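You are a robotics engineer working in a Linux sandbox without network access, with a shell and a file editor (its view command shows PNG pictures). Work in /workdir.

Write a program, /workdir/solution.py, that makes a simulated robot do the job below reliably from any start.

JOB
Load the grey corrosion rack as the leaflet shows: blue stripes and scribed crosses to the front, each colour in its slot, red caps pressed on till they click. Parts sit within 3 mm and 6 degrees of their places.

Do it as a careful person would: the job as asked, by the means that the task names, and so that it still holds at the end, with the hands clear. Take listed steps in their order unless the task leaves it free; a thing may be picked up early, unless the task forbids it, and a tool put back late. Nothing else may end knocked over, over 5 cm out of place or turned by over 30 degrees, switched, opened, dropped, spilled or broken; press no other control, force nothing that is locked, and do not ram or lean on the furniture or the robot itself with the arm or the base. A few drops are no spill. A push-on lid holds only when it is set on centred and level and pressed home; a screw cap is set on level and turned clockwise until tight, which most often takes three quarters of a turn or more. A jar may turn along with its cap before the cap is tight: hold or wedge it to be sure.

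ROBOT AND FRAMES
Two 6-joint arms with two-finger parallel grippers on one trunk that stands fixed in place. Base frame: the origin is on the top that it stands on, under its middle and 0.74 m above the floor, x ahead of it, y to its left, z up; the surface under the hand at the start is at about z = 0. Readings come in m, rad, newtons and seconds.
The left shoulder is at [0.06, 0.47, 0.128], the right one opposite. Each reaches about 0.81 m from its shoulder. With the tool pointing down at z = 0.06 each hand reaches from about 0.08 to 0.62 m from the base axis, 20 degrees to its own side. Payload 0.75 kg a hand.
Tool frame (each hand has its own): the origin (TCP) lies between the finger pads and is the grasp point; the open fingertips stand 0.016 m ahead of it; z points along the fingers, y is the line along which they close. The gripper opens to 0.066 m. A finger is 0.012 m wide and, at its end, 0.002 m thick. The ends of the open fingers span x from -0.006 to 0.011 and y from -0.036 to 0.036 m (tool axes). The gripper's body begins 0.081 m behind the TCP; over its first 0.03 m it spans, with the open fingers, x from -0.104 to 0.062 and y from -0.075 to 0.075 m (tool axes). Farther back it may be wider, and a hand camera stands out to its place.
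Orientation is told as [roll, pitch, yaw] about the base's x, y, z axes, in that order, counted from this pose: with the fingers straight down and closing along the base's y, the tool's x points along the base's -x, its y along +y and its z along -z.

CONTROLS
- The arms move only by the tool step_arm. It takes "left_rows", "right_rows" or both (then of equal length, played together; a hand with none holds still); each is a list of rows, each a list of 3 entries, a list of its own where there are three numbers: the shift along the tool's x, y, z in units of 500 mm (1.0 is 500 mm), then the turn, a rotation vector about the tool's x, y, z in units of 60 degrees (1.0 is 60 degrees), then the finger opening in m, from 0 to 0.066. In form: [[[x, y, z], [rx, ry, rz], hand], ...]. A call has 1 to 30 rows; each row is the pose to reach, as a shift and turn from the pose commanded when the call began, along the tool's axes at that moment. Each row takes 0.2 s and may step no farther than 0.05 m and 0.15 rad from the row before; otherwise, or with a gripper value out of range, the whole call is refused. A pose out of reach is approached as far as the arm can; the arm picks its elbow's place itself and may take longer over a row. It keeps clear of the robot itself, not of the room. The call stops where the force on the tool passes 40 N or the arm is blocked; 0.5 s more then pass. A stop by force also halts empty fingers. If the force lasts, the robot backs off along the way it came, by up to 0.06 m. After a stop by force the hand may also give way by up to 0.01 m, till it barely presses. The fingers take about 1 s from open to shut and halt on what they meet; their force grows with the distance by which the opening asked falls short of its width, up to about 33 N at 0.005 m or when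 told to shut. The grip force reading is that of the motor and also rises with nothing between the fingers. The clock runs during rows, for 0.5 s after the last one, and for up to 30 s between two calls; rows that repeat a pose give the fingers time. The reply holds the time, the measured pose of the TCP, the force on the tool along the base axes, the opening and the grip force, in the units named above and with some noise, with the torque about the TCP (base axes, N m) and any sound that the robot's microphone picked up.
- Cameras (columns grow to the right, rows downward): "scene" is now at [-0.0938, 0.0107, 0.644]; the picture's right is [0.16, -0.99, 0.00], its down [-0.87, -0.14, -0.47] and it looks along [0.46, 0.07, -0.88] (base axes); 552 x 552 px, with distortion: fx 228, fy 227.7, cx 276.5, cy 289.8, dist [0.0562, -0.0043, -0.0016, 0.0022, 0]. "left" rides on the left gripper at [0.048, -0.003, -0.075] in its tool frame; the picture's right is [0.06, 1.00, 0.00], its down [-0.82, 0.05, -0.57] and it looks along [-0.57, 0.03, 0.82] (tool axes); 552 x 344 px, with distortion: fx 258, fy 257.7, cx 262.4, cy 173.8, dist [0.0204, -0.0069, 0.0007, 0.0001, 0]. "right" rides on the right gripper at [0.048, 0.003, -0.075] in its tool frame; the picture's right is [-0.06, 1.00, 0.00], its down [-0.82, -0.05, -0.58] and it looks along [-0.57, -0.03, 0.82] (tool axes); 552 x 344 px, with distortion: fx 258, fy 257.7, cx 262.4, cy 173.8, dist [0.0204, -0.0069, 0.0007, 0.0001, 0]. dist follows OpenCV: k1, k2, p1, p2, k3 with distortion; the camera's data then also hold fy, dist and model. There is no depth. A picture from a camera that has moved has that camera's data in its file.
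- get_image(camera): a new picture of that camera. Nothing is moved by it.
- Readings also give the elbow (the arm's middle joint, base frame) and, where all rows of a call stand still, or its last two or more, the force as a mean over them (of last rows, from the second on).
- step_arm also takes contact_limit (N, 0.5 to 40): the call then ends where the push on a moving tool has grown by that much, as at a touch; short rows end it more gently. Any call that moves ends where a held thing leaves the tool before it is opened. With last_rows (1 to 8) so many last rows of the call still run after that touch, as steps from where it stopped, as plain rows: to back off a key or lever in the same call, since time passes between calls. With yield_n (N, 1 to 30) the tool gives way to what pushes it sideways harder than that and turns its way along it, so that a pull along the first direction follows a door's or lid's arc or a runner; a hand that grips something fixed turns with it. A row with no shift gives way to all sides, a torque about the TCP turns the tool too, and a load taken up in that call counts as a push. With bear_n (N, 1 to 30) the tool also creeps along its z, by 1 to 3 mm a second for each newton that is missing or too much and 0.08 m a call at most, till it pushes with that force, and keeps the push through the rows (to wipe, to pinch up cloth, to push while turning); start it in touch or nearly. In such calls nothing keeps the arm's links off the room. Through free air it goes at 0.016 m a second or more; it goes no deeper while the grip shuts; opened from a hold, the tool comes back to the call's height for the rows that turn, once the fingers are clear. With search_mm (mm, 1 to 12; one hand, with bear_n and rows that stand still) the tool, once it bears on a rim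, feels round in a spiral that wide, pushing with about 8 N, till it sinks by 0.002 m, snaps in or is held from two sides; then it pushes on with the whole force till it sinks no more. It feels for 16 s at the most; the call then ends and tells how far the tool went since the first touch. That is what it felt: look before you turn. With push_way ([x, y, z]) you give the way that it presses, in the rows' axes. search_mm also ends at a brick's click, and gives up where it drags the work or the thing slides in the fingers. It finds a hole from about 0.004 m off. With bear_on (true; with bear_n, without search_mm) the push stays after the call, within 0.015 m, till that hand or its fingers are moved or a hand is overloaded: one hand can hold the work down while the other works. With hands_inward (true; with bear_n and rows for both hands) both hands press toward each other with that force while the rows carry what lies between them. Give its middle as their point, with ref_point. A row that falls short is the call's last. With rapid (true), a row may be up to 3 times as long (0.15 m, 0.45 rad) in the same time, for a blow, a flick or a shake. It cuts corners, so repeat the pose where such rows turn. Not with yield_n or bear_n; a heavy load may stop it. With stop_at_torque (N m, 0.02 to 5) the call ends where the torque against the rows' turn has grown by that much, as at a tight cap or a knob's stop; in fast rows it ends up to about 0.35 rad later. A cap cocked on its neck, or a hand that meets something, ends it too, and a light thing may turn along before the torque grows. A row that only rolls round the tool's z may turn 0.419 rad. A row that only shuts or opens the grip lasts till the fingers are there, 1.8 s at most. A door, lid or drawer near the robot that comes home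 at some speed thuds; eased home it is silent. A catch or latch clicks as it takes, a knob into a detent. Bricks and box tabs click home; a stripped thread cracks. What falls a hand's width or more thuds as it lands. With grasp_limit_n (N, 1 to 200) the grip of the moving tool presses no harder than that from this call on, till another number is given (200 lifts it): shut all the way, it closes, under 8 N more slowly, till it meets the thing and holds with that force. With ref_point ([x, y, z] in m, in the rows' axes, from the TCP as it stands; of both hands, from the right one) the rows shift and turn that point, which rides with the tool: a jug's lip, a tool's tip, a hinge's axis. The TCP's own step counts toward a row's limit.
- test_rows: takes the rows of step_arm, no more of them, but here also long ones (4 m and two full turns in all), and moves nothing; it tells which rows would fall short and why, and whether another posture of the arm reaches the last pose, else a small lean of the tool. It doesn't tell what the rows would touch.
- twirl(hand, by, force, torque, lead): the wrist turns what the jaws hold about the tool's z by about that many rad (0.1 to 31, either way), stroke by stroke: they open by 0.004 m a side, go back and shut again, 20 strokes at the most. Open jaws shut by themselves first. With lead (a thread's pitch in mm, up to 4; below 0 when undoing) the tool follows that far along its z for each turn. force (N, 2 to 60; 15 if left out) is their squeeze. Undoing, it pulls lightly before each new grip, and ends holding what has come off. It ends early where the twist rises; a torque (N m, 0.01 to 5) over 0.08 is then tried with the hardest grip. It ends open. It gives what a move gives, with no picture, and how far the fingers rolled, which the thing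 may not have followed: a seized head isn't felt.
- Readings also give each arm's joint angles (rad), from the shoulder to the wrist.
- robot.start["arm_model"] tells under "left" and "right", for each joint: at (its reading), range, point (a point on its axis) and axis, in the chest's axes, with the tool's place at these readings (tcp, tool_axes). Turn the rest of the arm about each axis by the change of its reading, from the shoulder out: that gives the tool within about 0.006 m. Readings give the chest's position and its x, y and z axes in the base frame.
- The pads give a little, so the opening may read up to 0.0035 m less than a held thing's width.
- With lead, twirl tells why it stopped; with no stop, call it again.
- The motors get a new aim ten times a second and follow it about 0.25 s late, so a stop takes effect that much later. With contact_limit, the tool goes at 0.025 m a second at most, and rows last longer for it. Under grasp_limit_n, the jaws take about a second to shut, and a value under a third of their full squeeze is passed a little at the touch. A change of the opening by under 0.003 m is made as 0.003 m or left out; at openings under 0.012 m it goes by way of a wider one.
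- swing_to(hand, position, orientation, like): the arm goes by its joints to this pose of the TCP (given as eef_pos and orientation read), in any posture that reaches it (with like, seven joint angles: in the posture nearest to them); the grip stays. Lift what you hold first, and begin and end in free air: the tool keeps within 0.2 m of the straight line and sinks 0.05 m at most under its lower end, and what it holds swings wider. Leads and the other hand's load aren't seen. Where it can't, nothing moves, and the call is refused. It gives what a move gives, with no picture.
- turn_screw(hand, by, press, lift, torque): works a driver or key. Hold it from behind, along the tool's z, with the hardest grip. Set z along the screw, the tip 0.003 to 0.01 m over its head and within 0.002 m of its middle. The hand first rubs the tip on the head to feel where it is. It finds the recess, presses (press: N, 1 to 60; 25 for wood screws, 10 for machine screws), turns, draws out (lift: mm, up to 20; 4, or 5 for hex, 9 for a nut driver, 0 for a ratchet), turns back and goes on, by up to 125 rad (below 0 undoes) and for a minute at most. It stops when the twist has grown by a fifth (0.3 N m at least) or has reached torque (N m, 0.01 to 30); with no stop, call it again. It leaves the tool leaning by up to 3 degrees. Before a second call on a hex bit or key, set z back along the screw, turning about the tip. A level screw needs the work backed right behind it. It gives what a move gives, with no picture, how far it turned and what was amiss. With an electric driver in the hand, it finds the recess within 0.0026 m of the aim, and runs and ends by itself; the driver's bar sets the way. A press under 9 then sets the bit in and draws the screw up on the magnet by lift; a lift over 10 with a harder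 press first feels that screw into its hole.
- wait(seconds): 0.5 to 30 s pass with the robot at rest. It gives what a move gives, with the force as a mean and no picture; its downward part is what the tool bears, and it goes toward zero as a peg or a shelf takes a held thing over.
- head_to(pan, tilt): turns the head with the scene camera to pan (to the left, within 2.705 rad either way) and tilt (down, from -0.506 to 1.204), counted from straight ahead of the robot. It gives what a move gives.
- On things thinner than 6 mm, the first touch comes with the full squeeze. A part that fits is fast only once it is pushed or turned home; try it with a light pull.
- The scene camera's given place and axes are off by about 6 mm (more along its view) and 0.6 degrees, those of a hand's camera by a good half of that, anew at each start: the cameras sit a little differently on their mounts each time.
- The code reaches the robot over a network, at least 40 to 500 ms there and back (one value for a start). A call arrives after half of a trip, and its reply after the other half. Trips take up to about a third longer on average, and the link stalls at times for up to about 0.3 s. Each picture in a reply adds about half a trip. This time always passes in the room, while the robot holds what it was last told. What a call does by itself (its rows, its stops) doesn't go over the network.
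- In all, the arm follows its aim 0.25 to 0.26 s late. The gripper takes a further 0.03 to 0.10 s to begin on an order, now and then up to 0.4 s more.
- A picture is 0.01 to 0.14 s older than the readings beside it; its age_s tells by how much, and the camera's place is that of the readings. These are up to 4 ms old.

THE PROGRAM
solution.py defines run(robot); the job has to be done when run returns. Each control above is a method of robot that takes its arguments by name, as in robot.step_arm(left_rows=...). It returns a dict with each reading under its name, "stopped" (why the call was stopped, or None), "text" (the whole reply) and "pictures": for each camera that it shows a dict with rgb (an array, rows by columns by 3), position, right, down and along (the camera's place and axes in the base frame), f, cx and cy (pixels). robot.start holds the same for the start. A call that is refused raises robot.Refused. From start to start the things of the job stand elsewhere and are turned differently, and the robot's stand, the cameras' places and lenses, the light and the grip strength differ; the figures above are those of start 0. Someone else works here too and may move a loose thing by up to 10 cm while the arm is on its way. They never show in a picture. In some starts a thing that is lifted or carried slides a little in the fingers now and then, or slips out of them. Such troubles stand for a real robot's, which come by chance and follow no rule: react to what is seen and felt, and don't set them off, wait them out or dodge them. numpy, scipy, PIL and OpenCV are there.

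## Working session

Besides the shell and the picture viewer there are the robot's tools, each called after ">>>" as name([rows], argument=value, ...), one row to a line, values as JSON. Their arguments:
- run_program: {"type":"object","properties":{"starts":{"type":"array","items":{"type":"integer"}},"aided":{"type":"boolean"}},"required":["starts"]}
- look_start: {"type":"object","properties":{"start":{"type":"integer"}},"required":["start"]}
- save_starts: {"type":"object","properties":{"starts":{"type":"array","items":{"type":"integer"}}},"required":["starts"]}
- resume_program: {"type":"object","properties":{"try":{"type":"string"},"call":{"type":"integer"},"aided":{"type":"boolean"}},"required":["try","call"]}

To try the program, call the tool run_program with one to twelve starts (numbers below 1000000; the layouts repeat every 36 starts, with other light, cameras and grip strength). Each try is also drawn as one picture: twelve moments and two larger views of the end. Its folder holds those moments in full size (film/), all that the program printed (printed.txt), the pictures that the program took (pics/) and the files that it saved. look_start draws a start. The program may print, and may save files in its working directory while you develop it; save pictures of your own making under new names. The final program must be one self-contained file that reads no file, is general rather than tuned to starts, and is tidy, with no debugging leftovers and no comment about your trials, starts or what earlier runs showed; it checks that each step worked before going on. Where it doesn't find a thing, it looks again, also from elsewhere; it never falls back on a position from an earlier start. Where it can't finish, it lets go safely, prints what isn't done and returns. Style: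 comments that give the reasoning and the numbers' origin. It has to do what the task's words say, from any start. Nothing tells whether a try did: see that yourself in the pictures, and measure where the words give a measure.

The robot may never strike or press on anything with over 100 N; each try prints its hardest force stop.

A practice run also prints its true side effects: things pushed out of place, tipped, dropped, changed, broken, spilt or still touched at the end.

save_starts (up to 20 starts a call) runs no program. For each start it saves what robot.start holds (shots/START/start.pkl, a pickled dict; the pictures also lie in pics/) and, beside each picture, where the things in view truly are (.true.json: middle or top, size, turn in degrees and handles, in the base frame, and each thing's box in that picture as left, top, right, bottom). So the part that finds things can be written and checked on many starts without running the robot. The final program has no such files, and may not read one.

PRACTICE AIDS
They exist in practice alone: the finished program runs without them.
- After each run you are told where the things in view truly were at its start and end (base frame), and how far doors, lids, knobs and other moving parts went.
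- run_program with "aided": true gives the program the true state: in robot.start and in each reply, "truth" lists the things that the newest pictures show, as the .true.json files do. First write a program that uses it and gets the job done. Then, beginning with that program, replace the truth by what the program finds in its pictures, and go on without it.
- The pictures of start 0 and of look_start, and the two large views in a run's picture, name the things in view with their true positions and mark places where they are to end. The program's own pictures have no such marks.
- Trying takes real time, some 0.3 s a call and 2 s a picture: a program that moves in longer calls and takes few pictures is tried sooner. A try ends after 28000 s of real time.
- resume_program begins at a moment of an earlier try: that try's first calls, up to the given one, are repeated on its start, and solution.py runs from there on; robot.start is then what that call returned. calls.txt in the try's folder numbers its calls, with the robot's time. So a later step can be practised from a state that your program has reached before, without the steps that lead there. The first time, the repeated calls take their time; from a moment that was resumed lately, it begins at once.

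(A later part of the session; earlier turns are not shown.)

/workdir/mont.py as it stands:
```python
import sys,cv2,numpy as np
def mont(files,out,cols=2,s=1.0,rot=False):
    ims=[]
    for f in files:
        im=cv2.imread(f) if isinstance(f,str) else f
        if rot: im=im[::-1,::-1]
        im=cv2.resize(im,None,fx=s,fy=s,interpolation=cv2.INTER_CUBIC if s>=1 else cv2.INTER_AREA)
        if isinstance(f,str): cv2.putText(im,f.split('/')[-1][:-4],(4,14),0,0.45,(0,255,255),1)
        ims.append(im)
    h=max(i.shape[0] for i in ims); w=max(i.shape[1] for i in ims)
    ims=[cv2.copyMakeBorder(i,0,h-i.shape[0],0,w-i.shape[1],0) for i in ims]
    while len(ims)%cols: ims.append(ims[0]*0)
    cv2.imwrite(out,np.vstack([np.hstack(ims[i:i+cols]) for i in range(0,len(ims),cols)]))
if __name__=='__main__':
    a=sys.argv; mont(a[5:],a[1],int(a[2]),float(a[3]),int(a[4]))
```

```bash
cd /workdir && cat dev.py | head -120; cat rp.py; cat ovz.py
```

```text
"""Development harness: call log, trace, overlays, checkpoints, replay."""
import sys,os,pickle,time,traceback,glob,io
os.environ.setdefault('OMP_NUM_THREADS','1'); os.environ.setdefault('OPENBLAS_NUM_THREADS','1')
import numpy as np, cv2
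cv2.setNumThreads(1)
np.set_printoptions(precision=1,suppress=True,linewidth=190)
def load_core(path):
    import types
    m=types.ModuleType('core'); sys.modules['core']=m; exec(compile(open(path).read(),path,'exec'),m.__dict__); return m
def pack(r):
    r=dict(r); r['pictures']={k:{**p,'rgb':cv2.imencode('.png',p['rgb'],[cv2.IMWRITE_PNG_COMPRESSION,1])[1]} for k,p in (r.get('pictures') or {}).items()}; return r
def unpack(r):
    r=dict(r); r['pictures']={k:{**p,'rgb':cv2.imdecode(p['rgb'],1)} for k,p in r['pictures'].items()}; return r
def read_log(d):
    f=open(d+'/log.pkl','rb'); L=[]
    while 1:
        try: L.append(pickle.load(f))
        except Exception: return L
class Logged:
    def __init__(s,robot):
        s.r=robot; s.start=robot.start; s.Refused=robot.Refused; s.f=open('log.pkl','wb'); s.n=0; s.clock=0; s.real={}
        pickle.dump(('start',{},pack(robot.start)),s.f)
    def __getattr__(s,name):
        def call(**k):
            t=time.time(); s.n+=1
            try: r=getattr(s.r,name)(**k)
            except s.Refused as e: pickle.dump((name,k,str(e)),s.f); s.f.flush(); T('REFUSED',name,str(e)[:200]); raise
            a=s.real.setdefault(name,[0,0,0]); a[0]+=1; a[1]+=time.time()-t; a[2]+=r.get('clock',s.clock)-s.clock; s.clock=r.get('clock',s.clock)
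            pickle.dump((name,k,pack(r)),s.f); s.f.flush()
            if r.get('stopped') or r.get('heard'): T('  !!',name,r.get('stopped'),r.get('heard'))
            return r
        return call
class End(BaseException): pass
class Replay:
    class Refused(Exception): pass
    def __init__(s,d,n=0): s.L=read_log(d); s.n=n; s.start=unpack(s.L[0][2]); s.clock=0; s.real={}
    def __getattr__(s,name):
        def call(**k):
            if name=='wait' and (s.n+1>=len(s.L) or s.L[s.n+1][0]!='wait'):
                return unpack([e[2] for e in s.L[:s.n+1] if isinstance(e[2],dict) and 'left_eef_pos' in e[2]][-1])
            s.n+=1
            if s.n>=len(s.L) or s.L[s.n][0]!=name or s.L[s.n][1].get('camera')!=k.get('camera'): raise End(f'{s.n} wanted {name} {k.get("camera")}')
            r=s.L[s.n][2]
            if isinstance(r,str): raise s.Refused(r)
            s.clock=r.get('clock',s.clock); return unpack(r)
        return call
G={'out':sys.stdout,'robot':None,'views':[],'ov':'ov'}
def T(*a):
    r=G['robot']; print(f'{r.n if r else 0:4d} {r.clock if r else 0:4.0f}',*a,file=G['out'],flush=True)
def kinds(C): return {k.name+str(i):k for i,k in enumerate([C.RACK,C.TRAY,C.STAND,C.LEAFLET,C.BAR,C.ROD,C.CAP,C.TUBE,C.FUNNEL,C.PANEL,C.MOUNTS])}
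def save(C,obj,path,robot):
    ids={id(k):n for n,k in kinds(C).items()}; ids.update({id(k.shape):'s'+n for n,k in kinds(C).items()}); ids[id(robot)]='robot'
    class P(pickle.Pickler):
        def persistent_id(s,o): return ids.get(id(o))
    with open(path,'wb') as f: P(f).dump(obj)
def load(C,path,robot=None):
    K=kinds(C); K.update({'s'+n:k.shape for n,k in list(K.items())}); K['robot']=robot
    class U(pickle.Unpickler):
        def persistent_load(s,i): return K[i]
    r=U(open(path,'rb')).load()
    for t in (r[0] if isinstance(r,tuple) else r).things: vars(t).setdefault('haunts',{t.seat:t.local} if t.seat else {})
    return r
def draw(v,things,s=2,rot=None,only=None):
    im=cv2.resize(v.rgb[...,::-1].clip(0,255).astype(np.uint8),None,fx=s,fy=s,interpolation=cv2.INTER_CUBIC)
    for t in (only or things):
        for u in np.round((v.edges_of(t,things)[1]+.5)*s-.5).astype(int): im[u[1]:u[1]+1+(s>2),u[0]:u[0]+1+(s>2)]=(255,0,255) if im[min(u[1],len(im)-1),min(u[0],im.shape[1]-1)].min()>120 else (0,255,0)
    return np.ascontiguousarray(im[::-1,::-1]) if (v.height<400 if rot is None else rot) else im
def mmdeg(x): return np.r_[x[:3]*1e3,x[3:]*57.3]
def instrument(C,robot,ck=True,fits=True):
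    G['robot']=robot; os.makedirs(G['ov'],exist_ok=True)
    fit0=C.fit
    def fit(views,group,others,frame,*a,**k):
        T0=group[0].T; r=fit0(views,group,others,frame,*a,**k)
        if fits and not G.get('quiet'): T(f'      fit {group[0]} {len(views)}v {r[0]:.2f}',mmdeg(C.difference(frame,group[0].T@C.inv(T0)@frame)))
        return r
    C.fit=fit
    def wrap(cls,name,pre=None,post=None):
        if not hasattr(cls,name): return
        f=getattr(cls,name)
        def g(*a,**k):
            if pre: pre(*a,**k)
            t=time.process_time()
            try: r=f(*a,**k)
            except Exception as e:
                if post: post(e,time.process_time()-t,*a,**k)
                raise
            if post: post(r,time.process_time()-t,*a,**k)
            return r
        setattr(cls,name,g)
    def q0(*a,**k): G['quiet']=G.get('quiet',0)+1
    def q1(r,t,v,th,*a,**k): G['quiet']-=1; T(f'      recognise {th} {r:.2f}',th.T[:3,3]*1e3,th.T[:3,2])
    wrap(C,'recognise',q0,q1)
    def flush(job,tag):
        for n,v in G['views']:
            im=draw(v,job.things); cv2.putText(im,f'{n} {tag}',(4,22),0,.8,(0,255,255),2); cv2.imwrite(f'{G["ov"]}/{n:04d}.jpg',im,[1,88])
        G['views'].clear()
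    G['flush']=flush
    def seen(r,t,job,*a,**k):
        if not isinstance(r,Exception): G['views'].append((robot.n,r))
    wrap(C.Bench,'picture',None,seen)
    def chk0(job,*a): chk(job,*a)
    def quiet(name):
        def post(r,t,job,*a,**k):
            T(f'   {name}',*[x for x in a if isinstance(x,C.Thing)],'->',f'{r:.2f}' if isinstance(r,float) else r,f'cpu {t:.1f}'); flush(job,name)
        return post
    def si(r,t,job,v,th,*a): T(f'   sits {th} {r[0]:.2f} askew {r[1]}')
    wrap(C.Job,'sits',None,si)
    for n in ('look_again','measure_held','verify','inspect','find_rack','relocate','review','track_down','try_guesses','look_round','shove'): wrap(C.Job,n,None,quiet(n))
    def mo(r,t,job,v,th,*a): G['quiet']=0; T(f'   make_out {th} {r:.2f}',th.middle*1e3,th.T[:3,2].round(2).tolist(),'seat' if th.seat else '','askew' if th.askew else '',f'cpu {t:.1f}')
    wrap(C.Job,'make_out',q0,mo)
    wrap(C.Job,'advance',chk0); wrap(C.Job,'recover',lambda j:(chk0(j),T('RECOVER')))
    def adj(r,t,job,*a):
        T('   adjust rms',np.sqrt((r**2).mean(1)),'rack',job.rack.T[:2,3]*1e3,f'{C.yaw_of(job.rack.T)*57.3:.1f} cpu {t:.1f}')
        for arm in job.arms: T('      ',arm.errors*1e3)
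    wrap(C.Bench,'adjust',None,adj)
    def trav(job,arm,*a,**k):
        if job.floor and len(G['views'])and G['views'][-1][1].height<400:
            keep=[x for x in G['views'] if x[1].height>400]; G['views'][:]=[x for x in G['views'] if x[1].height<400]; flush(job,'cal'); G['views'][:]=keep
    wrap(C.Bench,'travel',trav)
    def chk(job,*a,**k):
"""Replay helpers: job,args,robot = start(run, call) replays from the last checkpoint at or before call till that call; pairs(run) gives the state at stereo pictures."""
from dev import *
from mont import mont
C=load_core('/workdir/core.py')
def state(run,call,until='stereo'):
    """job state on entering the stereo() whose second picture is `call` (replayed with the run's own code), with fresh views"""
    d=f'runs/{run}'; O=load_core(d+'/core_used.py')
    ck=max(int(f[-8:-4]) for f in glob.glob(d+'/ck*.pkl') if int(f[-8:-4])<call-1)
    r=Replay(d,ck); j,a=load(O,f'{d}/ck{ck:04d}.pkl',r); st=O.Job.stereo; O.print=lambda *a:None
    class Stop(BaseException): pass
    def stereo(s,*a):
        if r.n>=call-2: raise Stop(a)
        return st(s,*a)
    O.Job.stereo=stereo
    try: j.advance(*a)
    except Stop as e:
        b=io.BytesIO(); save(O,(j,e.args[0]),'/tmp/st.pkl',r); sys.modules['core']=C; j,a=load(C,'/tmp/st.pkl',r); return j,a,r
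def zoom(v,things,p,half=45,s=5,only=None,lab=''):
    im=draw(v,things,s,rot=False,only=only); u=(v.project(p)[0]*s).astype(int); h=half*s
    im=cv2.copyMakeBorder(im,h,h,h,h,0); u=u.clip(0,(v.width*s,v.height*s)); im=im[u[1]:u[1]+2*h,u[0]:u[0]+2*h][::-1,::-1].copy()
    cv2.putText(im,lab,(4,20),0,.7,(0,255,255),2); return im
def at_view(run,ck,call):
    """job from checkpoint ck with the arms as read at picture `call`, and that view"""
    ck=max(int(f[-8:-4]) for f in glob.glob(f'runs/{run}/ck*.pkl') if int(f[-8:-4])<=ck)
    r=Replay(f'runs/{run}',call-1); j,a=load(C,f'runs/{run}/ck{ck:04d}.pkl',r); sys.modules['core']=C
    rep=[e[2] for e in r.L[:call] if isinstance(e[2],dict) and 'left_eef_pos' in e[2]][-1]
    for arm in j.arms: arm.read(rep); vars(arm).setdefault('mount',None)
    cam=r.L[call][1]['camera']; return j,j.view(next((a for a in j.arms if a.hand==cam),None))
"""Zoomed overlays from a run: python ovz.py run kind zoom call[:kind] ... (crop round the thing of that kind nearest to the held/last moved)"""
import sys,cv2,numpy as np
from mont import mont
run=sys.argv[1]; cols=int(sys.argv[2]); s=float(sys.argv[3]); ims=[]
for a in sys.argv[4:]:
    n,*box=a.split(','); im=cv2.imread(f'runs/{run}/ov/{int(n):04d}.jpg')
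    if box: x,y,w,h=map(int,box); im=im[y:y+h,x:x+w].copy()
    cv2.putText(im,n,(4,im.shape[0]-8),0,.8,(0,255,255),2); ims.append(im)
mont(ims,'v/a.png',cols,s)
```

```bash
cd /workdir && sed -n 150,386p src/p3*.py
```

```text
def tray_shape():
    shape = Shape(5).box(-114, 114, -99, 99, 0, TRAY_TOP, edges=False)
    shape.rectangle(-114, 114, -99, 99, TRAY_TOP)
    for x, y in TRAY_TUBES:
        shape.socket(x, y, TRAY_TOP, 24.6, 18, 14)
    for x, y in TRAY_RODS:
        shape.socket(x, y, TRAY_TOP, 27.4, 11.5, 8.2)
    for x, y in TRAY_FUNNELS:
        shape.socket(x, y, TRAY_TOP, 35, 10, 5.2)
    return shape


def stand_shape():
    shape = Shape(6).box(-50, 50, -124, 124, 0, 8)
    for x in STAND_ROWS:
        shape.box(x - 15.5, x + 15.5, -124, 124, 8, 30)
        for y in SLOT_Y:
            shape.rectangle(x - 2.5, x + 2.5, y - 26, y + 26, 30)
    return shape


def bar_shape():
    shape = Shape(4).box(-14.6, 15.4, -138, 138, 0, 22, edges=False)
    shape.rectangle(-14.6, 15.4, -138, 138, 22).ring(0, PEG_Y, 22, 4.5).ring(0, -PEG_Y, 22, 4.5)
    for y in SLOT_Y:
        shape.rectangle(-0.6, 5.0, y - 26, y + 26, 22)
    return shape


def panel_shape():
    """The cross on the front is 28 mm wide and 38 mm high; each of its lines has two edges."""
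    shape = Shape().box(-1, 1, -25, 25, 0, 75)
    for way, edge in product((1, -1), (1.3, -1.3)):
        shape.line((-1, edge - 14 * way, 27.3), (-1, edge + 14 * way, 65.7))
    return shape


def rod_shape():
    shape = Shape().cone(0, 0, 0, 5, 1.2, 6).cone(0, 0, 1.2, 6, 81).cone(0, 0, 81, 4, 94)
    return shape.ring(0, 0, 0.6, 5.6).ring(0, 0, 80.5, 6).ring(0, 0, 81, 4).ring(0, 0, 93.6, 3.7)


def cap_shape():
    """A groove runs round it below the dome."""
    shape = Shape(1).cone(0, 0, 0, 7.4, 16.5).cone(0, 0, 16.5, 7.4, 20, 4.8)
    return shape.ring(0, 0, 0, 7.4).ring(0, 0, 0, 4.6).ring(0, 0, 14.3, 7.4).ring(0, 0, 20, 4.8)


def tube_shape():
    shape = Shape().cone(0, 0, 0, 11, 1.2, 12).cone(0, 0, 1.2, 12, 100)
    return shape.ring(0, 0, 0.6, 11.6).ring(0, 0, 100, 12).ring(0, 0, 100, 9.6)


def funnel_shape():
    shape = Shape().cone(0, 0, 0, 4, 30).cone(0, 0, 30, 4, 62, 27).cone(0, 0, 62, 27, 72)
    return shape.ring(0, 0, 0, 4).ring(0, 0, 62, 27).ring(0, 0, 72, 27).ring(0, 0, 72, 25)


def leaflet_shape():
    return Shape(10).box(0, 8, -208, 208, 0, 315, edges=False).line((0, -208, 0), (0, 208, 0)) \
        .line((0, -208, 0), (0, -208, 315)).line((0, 208, 0), (0, 208, 315)) \
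        .line((0, -208, 315), (0, 208, 315))


STANDING = np.eye(4)
NOWHERE = at(x=9.0)         # a thing that has gone astray is kept here, out of every way and view


def lying(tilt, height):
    """Resting pose of a thing that has fallen over towards +x; its foot is at that height."""
    return pose(rot_y(tilt * DEG), (0, 0, height * MM))


class Kind:
    def __init__(self, name, shape, colour, rests=(STANDING,), turned=False, swivel=180):
        self.name, self.shape, self.colour = name, shape.finish(), colour
        self.rests = rests          # the poses in which it can rest on a flat top
        self.skin = shape.surface(max(shape.radius / 14, 7 * MM))
        self.turned = turned        # the same all round its z axis
        self.swivel = swivel        # how far it may be turned from facing the robot, degrees



RACK = Kind("rack", rack_shape(), "grey", swivel=45)
TRAY = Kind("tray", tray_shape(), "cream", swivel=80)
STAND = Kind("stand", stand_shape(), "wood or panel", swivel=80)
LEAFLET = Kind("leaflet", leaflet_shape(), "white", [lying(30, 7)], swivel=45)
BAR = Kind("bar", bar_shape(), "white")
ROD = Kind("rod", rod_shape(), None, [STANDING, lying(90, 6)], turned=True)
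CAP = Kind("cap", cap_shape(), "red", [STANDING, lying(90, 7.4)], turned=True)
TUBE = Kind("tube", tube_shape(), None, [STANDING, lying(90, 12)], turned=True)
FUNNEL = Kind("funnel", funnel_shape(), "orange", [STANDING, lying(69.6, 3.75)], turned=True)
PANEL = Kind("panel", panel_shape(), "panel", [lying(90, 1), lying(-90, 1)])
VIVID = (CAP, FUNNEL, PANEL)        # kinds that have to show their colour to count as seen


class Thing:
    """A thing rests on the table, or moves with its carrier: another thing, or an arm."""

    def __init__(self, kind, T, carrier=None, colour=None):
        self.kind, self.shape, self.colour = kind, kind.shape, colour or kind.colour
        self.carrier, self.local = carrier, T
        self.seat = None
        self.doubt = 0.0            # how far its place may be off
        self.askew = False          # in its seat, but not home
        self.clicked = False
        self.last_seen = None       # where it was before it went astray
        self.haunts = {}            # the seats that it has been in or on its way to, and its pose there
        self.failures = []          # arm, grasp and seat of each move of it that went wrong

    @property
    def T(self):
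        return self.local if self.carrier is None else self.carrier.T @ self.local

    @T.setter
    def T(self, T):
        self.local = T if self.carrier is None else inv(self.carrier.T) @ T

    @property
    def middle(self):
        return apply(self.T, self.shape.middle)

    @property
    def astray(self):
        return self.middle[0] > NOWHERE[0, 3] / 2

    def put(self, T, carrier=None, seat=None):
        self.carrier, self.seat, self.askew = carrier, seat, False
        self.T = T
        if seat:
            self.haunts[seat] = self.local

    def off_home(self, T):
        """Is T too far from the thing's pose in its seat? The job allows 3 mm and 6 degrees; the
        thing cannot truly lie deeper than its seat lets it."""
        shift = inv(self.T)[:3, :3] @ (apply(T, self.shape.middle) - self.middle)
        turn = angle(T[:3, 2], self.T[:3, 2]) if self.kind.turned else np.linalg.norm(difference(self.T, T)[3:])
        return exceeds(np.r_[shift[:2], max(shift[2], 0), turn], 2.9, 5.7)

    def __str__(self):
        return f"{self.colour} panel" if self.kind is PANEL else self.kind.name


# A pose of a thing relative to its carrier, how deep it is stuck in there, and a cost for using it.
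Place = namedtuple("Place", "local depth cost", defaults=[0.0])


class Seat:
    """Where a thing of some kind belongs. It is let go at one of the entries and ends at `home`."""

    def __init__(self, kind, carrier, local, depth, colour=None, entries=None):
        self.kind, self.carrier, self.colour = kind, carrier, colour or kind.colour
        self.home = Place(local, depth * MM)
        self.entries = entries or [self.home]

    def pose(self, local=None):
        base = STANDING if self.carrier is None else self.carrier.T
        return base @ (self.home.local if local is None else local)


def socket(kind, carrier, xy, floor, rim):
    return Seat(kind, carrier, at(xy[0] * MM, xy[1] * MM, floor * MM), rim - floor)


def cap_seat(rod):
    """The cap slides 12 mm down the rod's tip freely; the last millimetre is the click."""
    return Seat(CAP, rod, at(z=81 * MM), 13, entries=[Place(at(z=82 * MM), 12 * MM)])


def funnel_seat(tube):
    """The cone is as wide as the tube's bore 38.4 mm above the end of the spout. It is let go a
    little higher, as it would wedge if it were pressed in."""
    return Seat(FUNNEL, tube, at(z=61.6 * MM), 38.4, entries=[Place(at(z=62.2 * MM), 37.8 * MM)])


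def slot(bar, y, colour):
    """A panel rests 17 mm deep in its slot and leans back by 21 degrees. One that leans less goes
    in only part of the way and slides home when it is let go; this gives the hand more room."""
    def leaning(lean, depth):
        return pose(rot_y(lean * DEG), (2.2 * MM, y * MM, 22 * MM)) @ at(z=-depth * MM)
    entries = [Place(leaning(lean, depth), depth * MM, cost)
               for lean, depth, cost in ((17, 15, 0), (9, 9, 0.7), (4.5, 6.7, 1.5), (0, 5.2, 2.8))]
    return Seat(PANEL, bar, leaning(21.3, 16.9), 16.9, colour, entries)


# The robot's own parts, measured by looking at one hand with the other's camera.
# Cross-sections of a finger in the tool frame: z, x from, x to, inner and outer face (from the pad).
FINGER = np.array([(16, -1.5, 8.5, 0, 2), (0, -7, 13, 0, 8.5), (-20, -16, 16.5, 2.5, 20),
                   (-42, -26, 27, 4, 25), (-55, -25, 24, 4, 25), (-72, -18, 18, 4, 25)])
PAD_MIDDLE_X, FINGERTIP_Z = 3.5 * MM, 16 * MM


def finger_shape(side):
    shape, levels = Shape(), [16, 13, 9, 4, -2, -8, -14, -21, -28, -35, -56, -72]
    for high, low in zip(levels, levels[1:]):
        x0, x1, y0, y1 = (np.interp((high + low) / 2, FINGER[::-1, 0], c) for c in FINGER[::-1, 1:].T)
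        shape.box(x0, x1, *sorted((side * y0, side * y1)), low, high, edges=False)
    return shape


def hand_shape():
    shape = Shape().cone(0, 0, -235, 40, -130)                  # wrist
    for box in ((-18, 18, -75, 75, -95, -72),                   # rail
                (-35, 20, -30, 30, -130, -95),                  # motor
                (-104, -35, -22, 22, -137, -97),                # unused camera on its bracket
                (20, 62, -22, 22, -92, -72)):                   # the hand's camera
        shape.box(*box, edges=False)
    return shape


def mount_shape():
    """The arms' bases and the head's pole."""
    shape = Shape().cone(40, 0, 0, 60, 100).box(-150, 50, -30, 30, 100, 350, edges=False)
    for y in (470, -470):
        shape.cone(60, y, 0, 110, 25).cone(60, y, 25, 75, 165)
    return shape


FINGERS = {side: Kind("finger", finger_shape(side), "black") for side in (1, -1)}
HAND = Kind("hand", hand_shape(), "black")
FOREARM_LINK = Kind("forearm", Shape().cone(0, 0, -30, 35, 300), "black")
UPPER_LINK = Kind("upper arm", Shape().cone(30, 0, 0, 55, 300), "black")
MOUNTS = Kind("mounts", mount_shape(), "black")


def arm_parts(arm, q, gap):
    """The kind and pose of each part of the arm, from the fingers back."""
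    T = arm.true_pose(q)
    points, turn = chain(arm.hand, q)[1], rot_z(q[0])
    return [(FINGERS[side], T @ at(y=side * gap / 2)) for side in FINGERS] + [
        (HAND, T), (FOREARM_LINK, pose(turn @ rot_y(q[1] + q[2]), points[2])),
        (UPPER_LINK, pose(turn @ rot_y(q[1]), points[0]))]


def body(arm, q=None):
    """The arm as a list of things, to stand in the other arm's way or view."""
    return [Thing(kind, T) for kind, T in arm_parts(arm, arm.q if q is None else q, arm.gap)]
```

```bash
cd /workdir && ls runs/025_start19 | grep -v "^ck" | head -20; python ovz.py 025_start19 3 0.5 98 101 104 157 160 163; ls runs/025_start19/ov | tr '\n' ' ' | cut -c1-900
```

```text
calls.txt
core_used.py
film
film.png
log.pkl
ov
pics
printed.txt
solution.py
trace.txt
0007.jpg 0011.jpg 0015.jpg 0019.jpg 0023.jpg 0027.jpg 0031.jpg 0035.jpg 0041.jpg 0045.jpg 0049.jpg 0053.jpg 0057.jpg 0061.jpg 0065.jpg 0068.jpg 0071.jpg 0074.jpg 0077.jpg 0082.jpg 0094.jpg 0098.jpg 0101.jpg 0104.jpg 0107.jpg 0110.jpg 0113.jpg 0118.jpg 0122.jpg 0126.jpg 0129.jpg 0132.jpg 0137.jpg 0141.jpg 0145.jpg 0148.jpg 0151.jpg 0154.jpg 0157.jpg 0160.jpg 0163.jpg 0173.jpg 0176.jpg 0181.jpg 0193.jpg 0197.jpg 0200.jpg 0203.jpg 0208.jpg 0215.jpg 0216.jpg 0224.jpg 0225.jpg 0230.jpg 0231.jpg 0236.jpg 0244.jpg 0245.jpg 0251.jpg 0252.jpg 0257.jpg 0258.jpg 0264.jpg 0276.jpg 0279.jpg 0282.jpg 0285.jpg 0290.jpg 0298.jpg 0299.jpg 0304.jpg 0305.jpg 0310.jpg 0311.jpg 0316.jpg 0324.jpg 0325.jpg 0330.jpg 0331.jpg 0336.jpg 0337.jpg 0340.jpg 0343.jpg 0346.jpg 0351.jpg 0363.jpg 0367.jpg 0370.jpg 0373.jpg 0376.jpg 0381.jpg 0389.jpg 0390.jpg 0396.jpg 0397.jpg 0402.jpg 0403.jpg 0408.jpg 0415.jpg 0416.jpg 
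```

View /workdir/v/a.png

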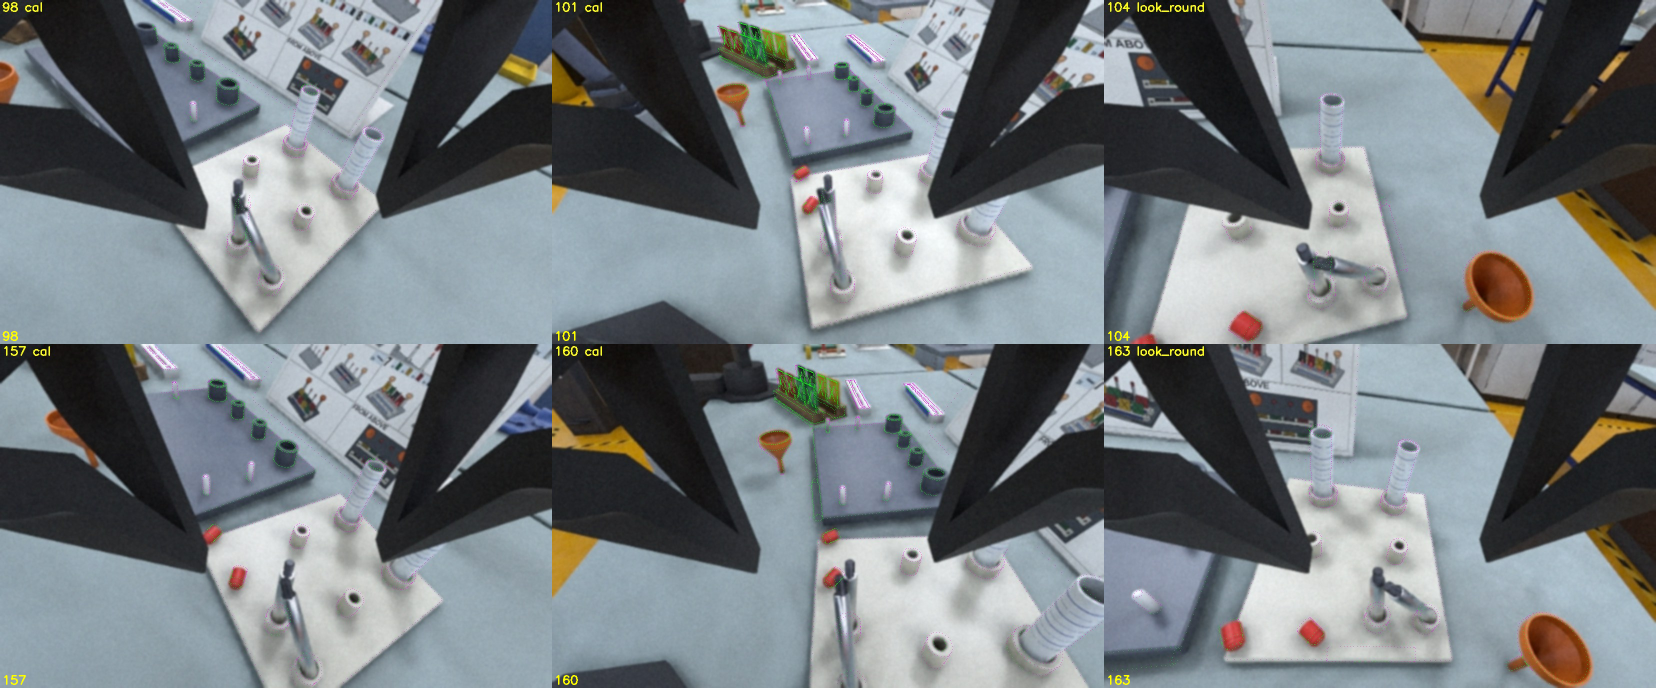

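```bash
cd /workdir && cat src/p4*.py; cat loc.py
```

```text
from p3_things import *


# ----------------------------------------------------------------------------------------------
# Pictures: colours, and fitting the models' edges to them
# ----------------------------------------------------------------------------------------------

PANEL_COLOURS = ("red", "yellow", "green", "black")


def ramp(x, low, high):
    return np.clip((x - low) / (high - low), 0, 1)


class View:
    def __init__(self, picture):
        self.height, self.width = picture["rgb"].shape[:2]
        self.focal = np.array([picture["f"], picture.get("fy", picture["f"])])
        self.centre = np.array([picture["cx"], picture["cy"]])
        self.distortion = np.array(picture.get("dist", np.zeros(5)), float)
        U, _, V = np.linalg.svd(np.c_[picture["right"], picture["down"], picture["along"]])
        self.T = pose(U @ V, picture["position"])
        self.rgb = cv2.GaussianBlur(picture["rgb"].astype(np.float32), (0, 0), 0.7)
        self.dx = cv2.Sobel(self.rgb, -1, 1, 0, scale=1 / 8)
        self.dy = cv2.Sobel(self.rgb, -1, 0, 1, scale=1 / 8)
        self.free = np.ones((self.height, self.width), bool)
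        self.colours, self.layers = {}, {}
        self.limbs = []             # parts of the other arm, which may hide things

    @property
    def eye(self):
        return self.T[:3, 3]

    def pixels(self, points):
        """Pixels of points given in the camera's frame."""
        x, y = np.clip(points[:, :2] / points[:, 2:].clip(1e-3), -2, 2).T
        k1, k2, p1, p2, k3 = self.distortion
        r = x * x + y * y
        gain = 1 + r * (k1 + r * (k2 + r * k3))
        return np.stack([x * gain + 2 * p1 * x * y + p2 * (r + 2 * x * x),
                         y * gain + 2 * p2 * x * y + p1 * (r + 2 * y * y)], 1) * self.focal + self.centre

    def project(self, points):
        return self.pixels(apply(inv(self.T), np.reshape(points, (-1, 3))))

    def rays(self, uv):
        K = np.array([[self.focal[0], 0, self.centre[0]], [0, self.focal[1], self.centre[1]], UP])
        xy = cv2.undistortPoints(np.array(uv, float).reshape(-1, 1, 2), K, self.distortion)[:, 0]
        return np.c_[xy, np.ones(len(xy))] @ self.T[:3, :3].T

    def on_level(self, uv, z):
        """Where the pixels' rays meet the level z."""
        rays = self.rays(uv)
        return self.eye + rays * (z - self.eye[2]) / rays[:, 2:].clip(None, -1e-3)

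    def lookup(self, image, uv):
        u, v = np.round(uv[..., 0]).astype(int), np.round(uv[..., 1]).astype(int)
        return image[v.clip(0, self.height - 1), u.clip(0, self.width - 1)]

    def sees(self, uv, border=2):
        inside = (uv >= border) & (uv < (self.width - 1 - border, self.height - 1 - border))
        return inside.all(-1) & self.lookup(self.free, uv)

    def paint(self, hulls, grow=0):
        """Mask of the convex bodies with these corner points."""
        mask = np.zeros((self.height, self.width), np.uint8)
        for corners in hulls:
            points = apply(inv(self.T), corners)
            if points[:, 2].max() > 0.01:
                outline = cv2.convexHull(np.round(self.pixels(points) * 8).astype(np.int32))
                cv2.fillConvexPoly(mask, outline, 1, shift=3)
        if grow:
            mask = cv2.dilate(mask, cv2.getStructuringElement(cv2.MORPH_ELLIPSE, (2 * grow + 1,) * 2))
        return mask > 0

    def covered_by(self, things, grow=0):
        return self.paint([apply(t.T, hull) for t in things for hull in t.shape.hulls], grow)

    def without(self, things):
        """This picture with the things blanked out."""
        view = copy(self)
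        view.free, view.layers = self.free & ~self.covered_by(things, 1), {}
        return view

    def mask_fingers(self, tcp, gap, grow):
        hulls = []
        for side in (1, -1):
            sections = [[(x, side * (gap / 2 + y), s[0]) for x in s[1:3] for y in s[3:5]]
                        for s in FINGER * MM]
            hulls += [apply(tcp, a + b) for a, b in zip(sections, sections[1:])]
        self.free = ~self.paint(hulls, grow)

    def set_colours(self, table):
        """Colours are judged as ratios to the table's, which takes out cast and exposure.
        The bounds lie between the clusters that the things' pixels form in these ratios."""
        r, g, b = np.moveaxis(np.log((self.rgb + 4) / (table + 4)), -1, 0).astype(np.float32)
        u, v, light = r - g, g - b, np.log((self.rgb.sum(-1) + 12) / (table.sum() + 12))
        c = self.colours
        c["red"] = ramp(u, 0.25, 0.65) * ramp(0.45 * u - v, -0.1, 0.05)
        c["orange"] = ramp(u - 0.2 * v, 0.27, 0.4) * ramp(v - 0.45 * u, 0, 0.15) * ramp(u + v, 0.7, 1.1)
        c["yellow"] = ramp(v, 0.5, 0.9) * ramp(-u, -0.5, -0.38)
        c["green"] = ramp(-u, 0.15, 0.45) * ramp(v, 0, 0.15)
        c["blue"] = ramp(-v, 0.22, 0.4)
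        c["black"] = ramp(-light, 0.8, 1.2) * ramp(-np.hypot(u, v), -0.55, -0.4)
        c["grey"] = ramp(-v, 0.025, 0.07) * ramp(-light, 0.08, 0.25) * ramp(light, -1.5, -1.2)
        c["cream"] = ramp(u + v, 0.06, 0.12) * ramp(-u - v, -0.4, -0.3) * ramp(light, -0.3, -0.1)
        c["white"] = ramp(light, -0.1, 0.4)
        c["bright"] = ramp(light, 0.12, 0.28)
        c["panel"] = np.max([c[name] for name in PANEL_COLOURS], 0)
        c["wood or panel"] = np.maximum(c["panel"], ramp(u + v, 0.2, 0.4) * ramp(-light, 0.2, 0.5))

    def edges_of(self, thing, others):
        """The thing's edge points that show: in the base frame, as pixels, and their normals."""
        T = thing.T
        points, tangents = thing.shape.edges(apply(inv(T), self.eye))
        points, tangents = apply(T, points), tangents @ T[:3, :3].T
        uv = self.project(points)
        shown = self.sees(uv) & ((points - self.eye) @ self.T[:3, 2] > 0.02)
        way = thing.middle - self.eye
        reach = thing.shape.radius / np.linalg.norm(way)
        for other in {thing, *others, *self.limbs}:
            to_other = other.middle - self.eye
            if angle(way, to_other) < 1.5 * (reach + other.shape.radius / np.linalg.norm(to_other)):
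                back = inv(other.T)
                shown[shown] = ~other.shape.hides(apply(back, points[shown]), apply(back, self.eye))
        along = self.project(points[shown] + tangents[shown] * 1e-4) - uv[shown]
        along /= np.linalg.norm(along, axis=1, keepdims=True) + 1e-12
        return points[shown], uv[shown], along[:, ::-1] * (1, -1)

    def unexplained(self, things):
        """Mask of the sharp edges that none of the things accounts for."""
        flat = [t for t in things if t.kind in (RACK, TRAY)]
        known = self.covered_by([t for t in things + self.limbs if t not in flat], 3).astype(np.uint8)
        for thing in flat:
            for spot in self.edges_of(thing, things)[1]:
                cv2.circle(known, tuple(spot.astype(int).tolist()), 5, 1, -1)
        sharp = (np.sqrt((self.dx ** 2 + self.dy ** 2).mean(-1)) > 5) & (known == 0)
        return cv2.morphologyEx(sharp.astype(np.uint8), cv2.MORPH_CLOSE, np.ones((5, 5))) > 0

    def match(self, uv, normals, reach):
        """For each edge point: how far along its normal the picture's edge lies, and a weight."""
        offsets = np.arange(-reach - 1, reach + 1.01, 0.5)
        spots = uv[:, None] + offsets[:, None] * normals[:, None]
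        slope = 0
        for k in (-1, 0, 1):
            grid = (spots + k * normals[:, None, ::-1] * (1, -1)).astype(np.float32)
            for image, n in ((self.dx, normals[:, None, :1]), (self.dy, normals[:, None, 1:])):
                slope = slope + cv2.remap(image, grid, None, cv2.INTER_LINEAR) * n / 3
        slope = np.sqrt((slope ** 2).mean(-1)) * self.sees(spots, 1)
        before, mid, after = slope[:, :-2], slope[:, 1:-1], slope[:, 2:]
        peak = (mid >= before) & (mid > after) & (before > 0) & (after > 0)
        best = (peak * mid / (mid + 6) * np.exp(-(offsets[1:-1] / reach) ** 2)).argmax(1)
        peak, a, b, c = (x[np.arange(len(best)), best] for x in (peak, before, mid, after))
        miss = offsets[best + 1] + 0.25 * (a - c) / np.minimum(a - 2 * b + c, -1e-6)
        # The grain gives slopes of up to about 1.5 grey levels a pixel.
        return miss * peak, peak * (b > 1.5) * b * b / (b * b + 9)

    def evidence(self, colour, blur):
        """Four images for correlation: edge direction (doubled angle) and the colour's slope."""
        if (colour, blur) not in self.layers:
            power = (self.dx ** 2 + self.dy ** 2).mean(-1) + 1e-6
            weight = 1 / ((np.sqrt(power) + 3) * np.sqrt(power))
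            layers = [(self.dx ** 2 - self.dy ** 2).mean(-1) * weight,
                      (2 * self.dx * self.dy).mean(-1) * weight]
            for order in ((1, 0), (0, 1)):
                layers.append(cv2.Sobel(self.colours[colour], cv2.CV_32F, *order, scale=3 / 8)
                              if colour else 0 * weight)
            image = np.dstack(layers).astype(np.float32) * self.free[..., None]
            self.layers[colour, blur] = cv2.GaussianBlur(image, (0, 0), blur) * np.float32(blur ** 0.5)
        return self.layers[colour, blur]

    def best_shift(self, group, others, reach):
        """The shift in the picture that lays the group's edges best on it, and a score."""
        found = [self.edges_of(thing, others) for thing in group]
        uv, normals = np.vstack([f[1] for f in found]), np.vstack([f[2] for f in found])
        if len(uv) < 8:
            return 0.0, np.zeros(2)
        # On the outline, the thing's colour has to grow towards the inside.
        mask = self.covered_by(group).astype(np.float32)
        inward = self.lookup(mask, uv + 2 * normals) - self.lookup(mask, uv - 2 * normals)
        nx, ny = normals.T
        spots = np.round(uv).astype(int)
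        low, size = spots.min(0), np.ptp(spots, axis=0) + 1
        kernel = np.zeros((size[1], size[0], 4), np.float32)
        np.add.at(kernel, tuple((spots - low).T[::-1]),
                  np.c_[nx * nx - ny * ny, 2 * nx * ny, inward * nx, inward * ny] / (len(uv) + 10))
        image = self.evidence(group[0].colour, int(1 + size.max() / 130))
        image = cv2.copyMakeBorder(image, *[reach] * 4, cv2.BORDER_CONSTANT)
        window = image[low[1]:low[1] + size[1] + 2 * reach, low[0]:low[0] + size[0] + 2 * reach]
        _, score, _, spot = cv2.minMaxLoc(cv2.matchTemplate(window, kernel, cv2.TM_CCORR))
        return score, np.array(spot, float) - reach


def search(view, group, others, reach, yaws=(0,)):
    """Slide and turn the group's first thing on its level to where it fits the picture best."""
    thing = group[0]
    start, middle = thing.T, thing.middle
    pixels = int(np.clip(reach * view.focal[0] / np.linalg.norm(middle - view.eye), 3, 120))
    results = []
    for yaw in yaws:
        thing.T = at(*middle, yaw) @ at(*-middle) @ start
        score, shift = view.best_shift(group, others, pixels)
        step = view.on_level(view.project(middle) + shift, middle[2])[0] - middle
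        results.append((score, shifted(thing.T, step)))
    score, thing.T = max(results, key=lambda result: result[0])
    return score


def sweep(views, thing, others, pads, count=3):
    """The few poses of a held thing that fit the pictures best, of all to which it can slide
    (10 mm) and swing between the pads. The steps move no point of it by more than 2 mm."""
    extent = np.linalg.norm(apply(inv(pads) @ thing.T, thing.shape.corners), axis=1).max()
    swings, slides = np.arange(-12, 13) * min(2 * MM / extent, 3 * DEG), np.arange(-5, 6) * 2 * MM
    moves = np.array([pose(rot_y(a), (x, 0, z)) for a, x, z in product(swings, slides, slides)])
    moves, score = pads @ moves @ inv(pads), np.zeros(len(moves))
    for view in views:
        points, _, normals = view.edges_of(thing, others)
        every = len(points) // 150 + 1
        points, (nx, ny) = points[::every], normals[::every].T
        moved = points @ moves[:, :3, :3].transpose(0, 2, 1) + moves[:, None, :3, 3]
        blur = int(1.5 + 0.5 * MM * view.focal[0] / np.linalg.norm(thing.middle - view.eye))
        found = view.lookup(view.evidence(None, blur), view.project(moved).reshape(len(moves), -1, 2))
        score += (found[..., 0] @ (nx * nx - ny * ny) + found[..., 1] @ (2 * nx * ny)) / (len(points) + 20)
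    peaks = np.flatnonzero(maximum_filter(score.reshape(len(swings), len(slides), -1), 3).ravel() == score)
    return [moves[k] @ thing.T for k in peaks[np.argsort(-score[peaks])[:count]]]


def fit(views, group, others, frame, spread, reaches=(4, 3, 2, 1.5, 1.5), expected=None):
    """Move the group's first thing till the edges lie on those in the pictures (Gauss-Newton,
    with outliers weighted down). It is expected at `expected`, give or take `spread` in the axes
    of `frame`. Returns the share of the edge points that were found, and the information matrix."""
    thing = group[0]
    expected = thing.T if expected is None else expected
    x = difference(frame, thing.T @ inv(expected) @ frame)
    prior = np.diag(1 / np.array(spread) ** 2)
    share, information = 0.0, prior * 0
    for reach in reaches:
        rows, misses, weights = [], [], []
        for view in views:
            for member in group:
                points, uv, normals = view.edges_of(member, others)
                if len(points):
                    miss, weight = view.match(uv, normals, reach)
                    moves = [nudged(frame, step) @ inv(frame) for step in np.eye(6) * 1e-5]
                    rows.append(np.array([((view.project(apply(move, points)) - uv) * normals).sum(1)
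                                          for move in moves]).T / 1e-5)
                    misses.append(miss)
                    weights.append(weight)
        if not rows:
            return 0.0, prior * 0
        J, miss, weight = np.vstack(rows), np.concatenate(misses), np.concatenate(weights)
        step = np.zeros(6)
        for k in range(5):
            scale = max(reach / (2 + k), 0.5)
            # Neighbouring points share their errors, so each counts for less than one.
            w = 0.3 * weight / (1 + ((miss - J @ step) / scale) ** 2) ** 2 / scale ** 2
            information = J.T @ (J * w[:, None])
            step = np.linalg.solve(information + prior, J.T @ (w * miss) - prior @ x)
        x += step
        thing.T = nudged(frame, x) @ inv(frame) @ expected
        share = ((weight > 0.25) & (np.abs(miss - J @ step) < 1)).sum() / (len(miss) + 5)
    return share, information
from rp import *
def views_at(run,ck,calls):
    d=f'runs/{run}'; L=read_log(d); r=Replay(d,0); ck=max(int(f[-8:-4]) for f in glob.glob(d+'/ck*.pkl') if int(f[-8:-4])<=ck)
    j,a=load(C,f'{d}/ck{ck:04d}.pkl',r); V=[]
    for call in calls:
        while L[call][0]!='get_image': call+=1
        r.n=call-1; rep=[e[2] for e in L[:call] if isinstance(e[2],dict) and 'left_eef_pos' in e[2]][-1]
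        for arm in j.arms: arm.read(rep)
        V.append(j.picture(next(a for a in j.arms if a.hand==L[call][1]['camera'])))
    return j,V
def test(run,ck,calls,name,spot,reach=.05):
    j,V=views_at(run,ck,calls); spot=np.array(spot)*1e-3
    t=min((t for t in j.things if str(t)==name),key=lambda t:0 if t.astray else np.linalg.norm(t.middle-spot)); T0=t.T
    t0=time.time(); s=j.make_out(V,t,spot)
    print(run,calls,name,f'{s:.2f} {time.time()-t0:.1f}s',(t.middle*1e3).round(1),t.T[:3,2].round(2).tolist(),t.seat and 'seat',t.askew,'was',(C.apply(T0,t.shape.middle)*1e3).round(1))
    return [zoom(v,j.things,t.middle if s else spot,60,2,only=[t],lab=f'{c}') for v,c in zip(V,calls)]+[np.zeros((240,240,3),np.uint8)]*(3-len(V))
if __name__=='__main__':
    ims=test('023_start7',840,(835,837,840),'black panel',(360,-137,64))
    ims+=test('023_start5',1169,(1119,1122,1125),'yellow panel',(321,320,60))
    ims+=test('023_start5',312,(306,309,312),'funnel',(307,-158,46))
    ims+=test('023_start5',276,(296,297),'funnel',(307,-158,46))
    mont(ims,'v/a.png',6,1)
```

```bash
cd /workdir && python ovz.py 025_start18 3 0.5 615 618 621 654 655 1137 2>&1 | tail -1; ls runs/025_start18/ov | tr '\n' ' ' | grep -o "06[0-9][0-9].jpg\|11[0-9][0-9].jpg" | tr '\n' ' '
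```

```text
AttributeError: 'NoneType' object has no attribute 'shape'
0611.jpg 0615.jpg 0618.jpg 0621.jpg 0626.jpg 0636.jpg 0637.jpg 0645.jpg 0646.jpg 0651.jpg 0652.jpg 0655.jpg 0660.jpg 0672.jpg 0676.jpg 0679.jpg 0682.jpg 0687.jpg 1102.jpg 1105.jpg 1108.jpg 1111.jpg 1114.jpg 1117.jpg 1120.jpg 1123.jpg 1126.jpg 1129.jpg 1134.jpg 1135.jpg 
```

View /workdir/v/a.png

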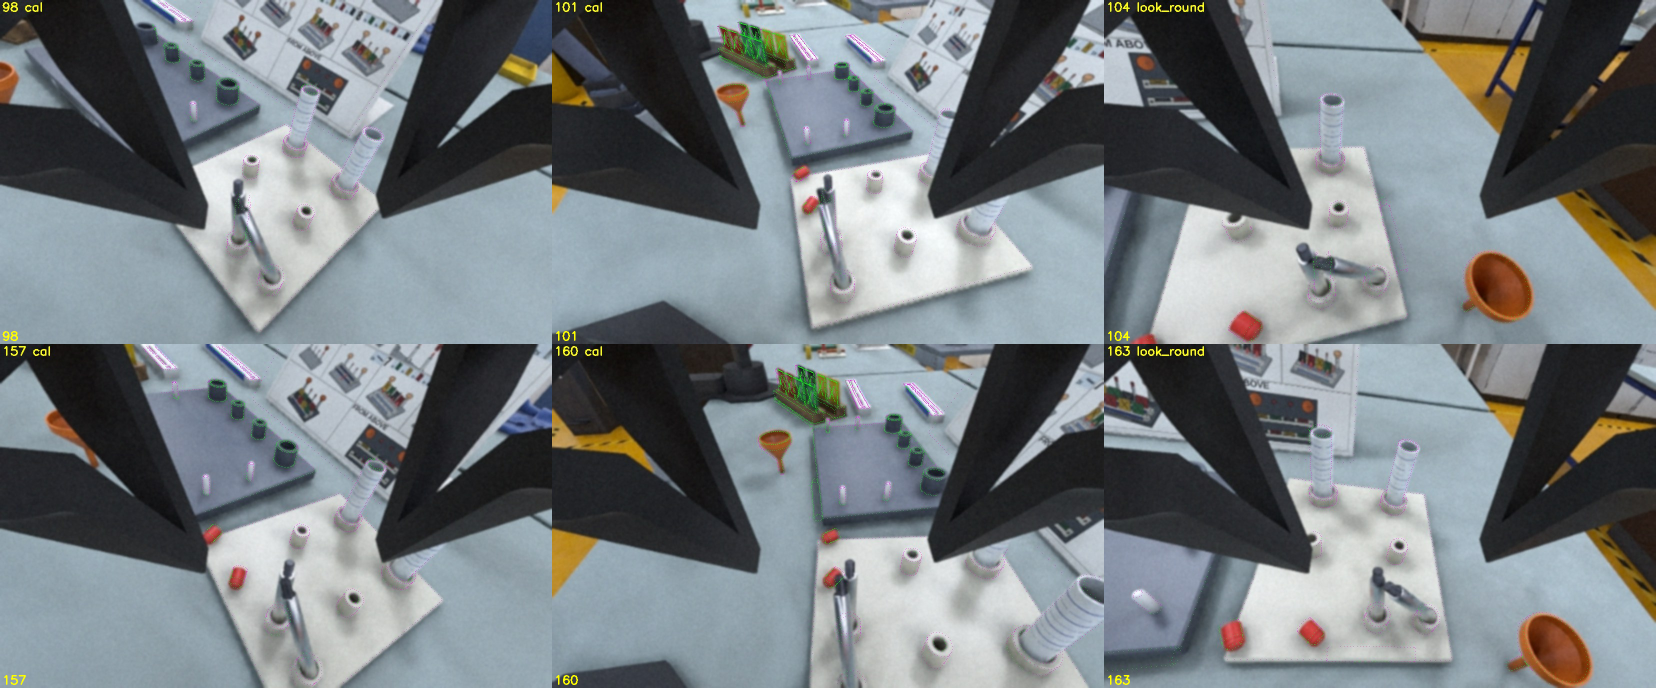

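```bash
cd /workdir && python ovz.py 025_start18 3 0.45 615 618 621 651 652 655 1090 1096 1099 2>&1 | tail -1
```

```text
(no output)
```

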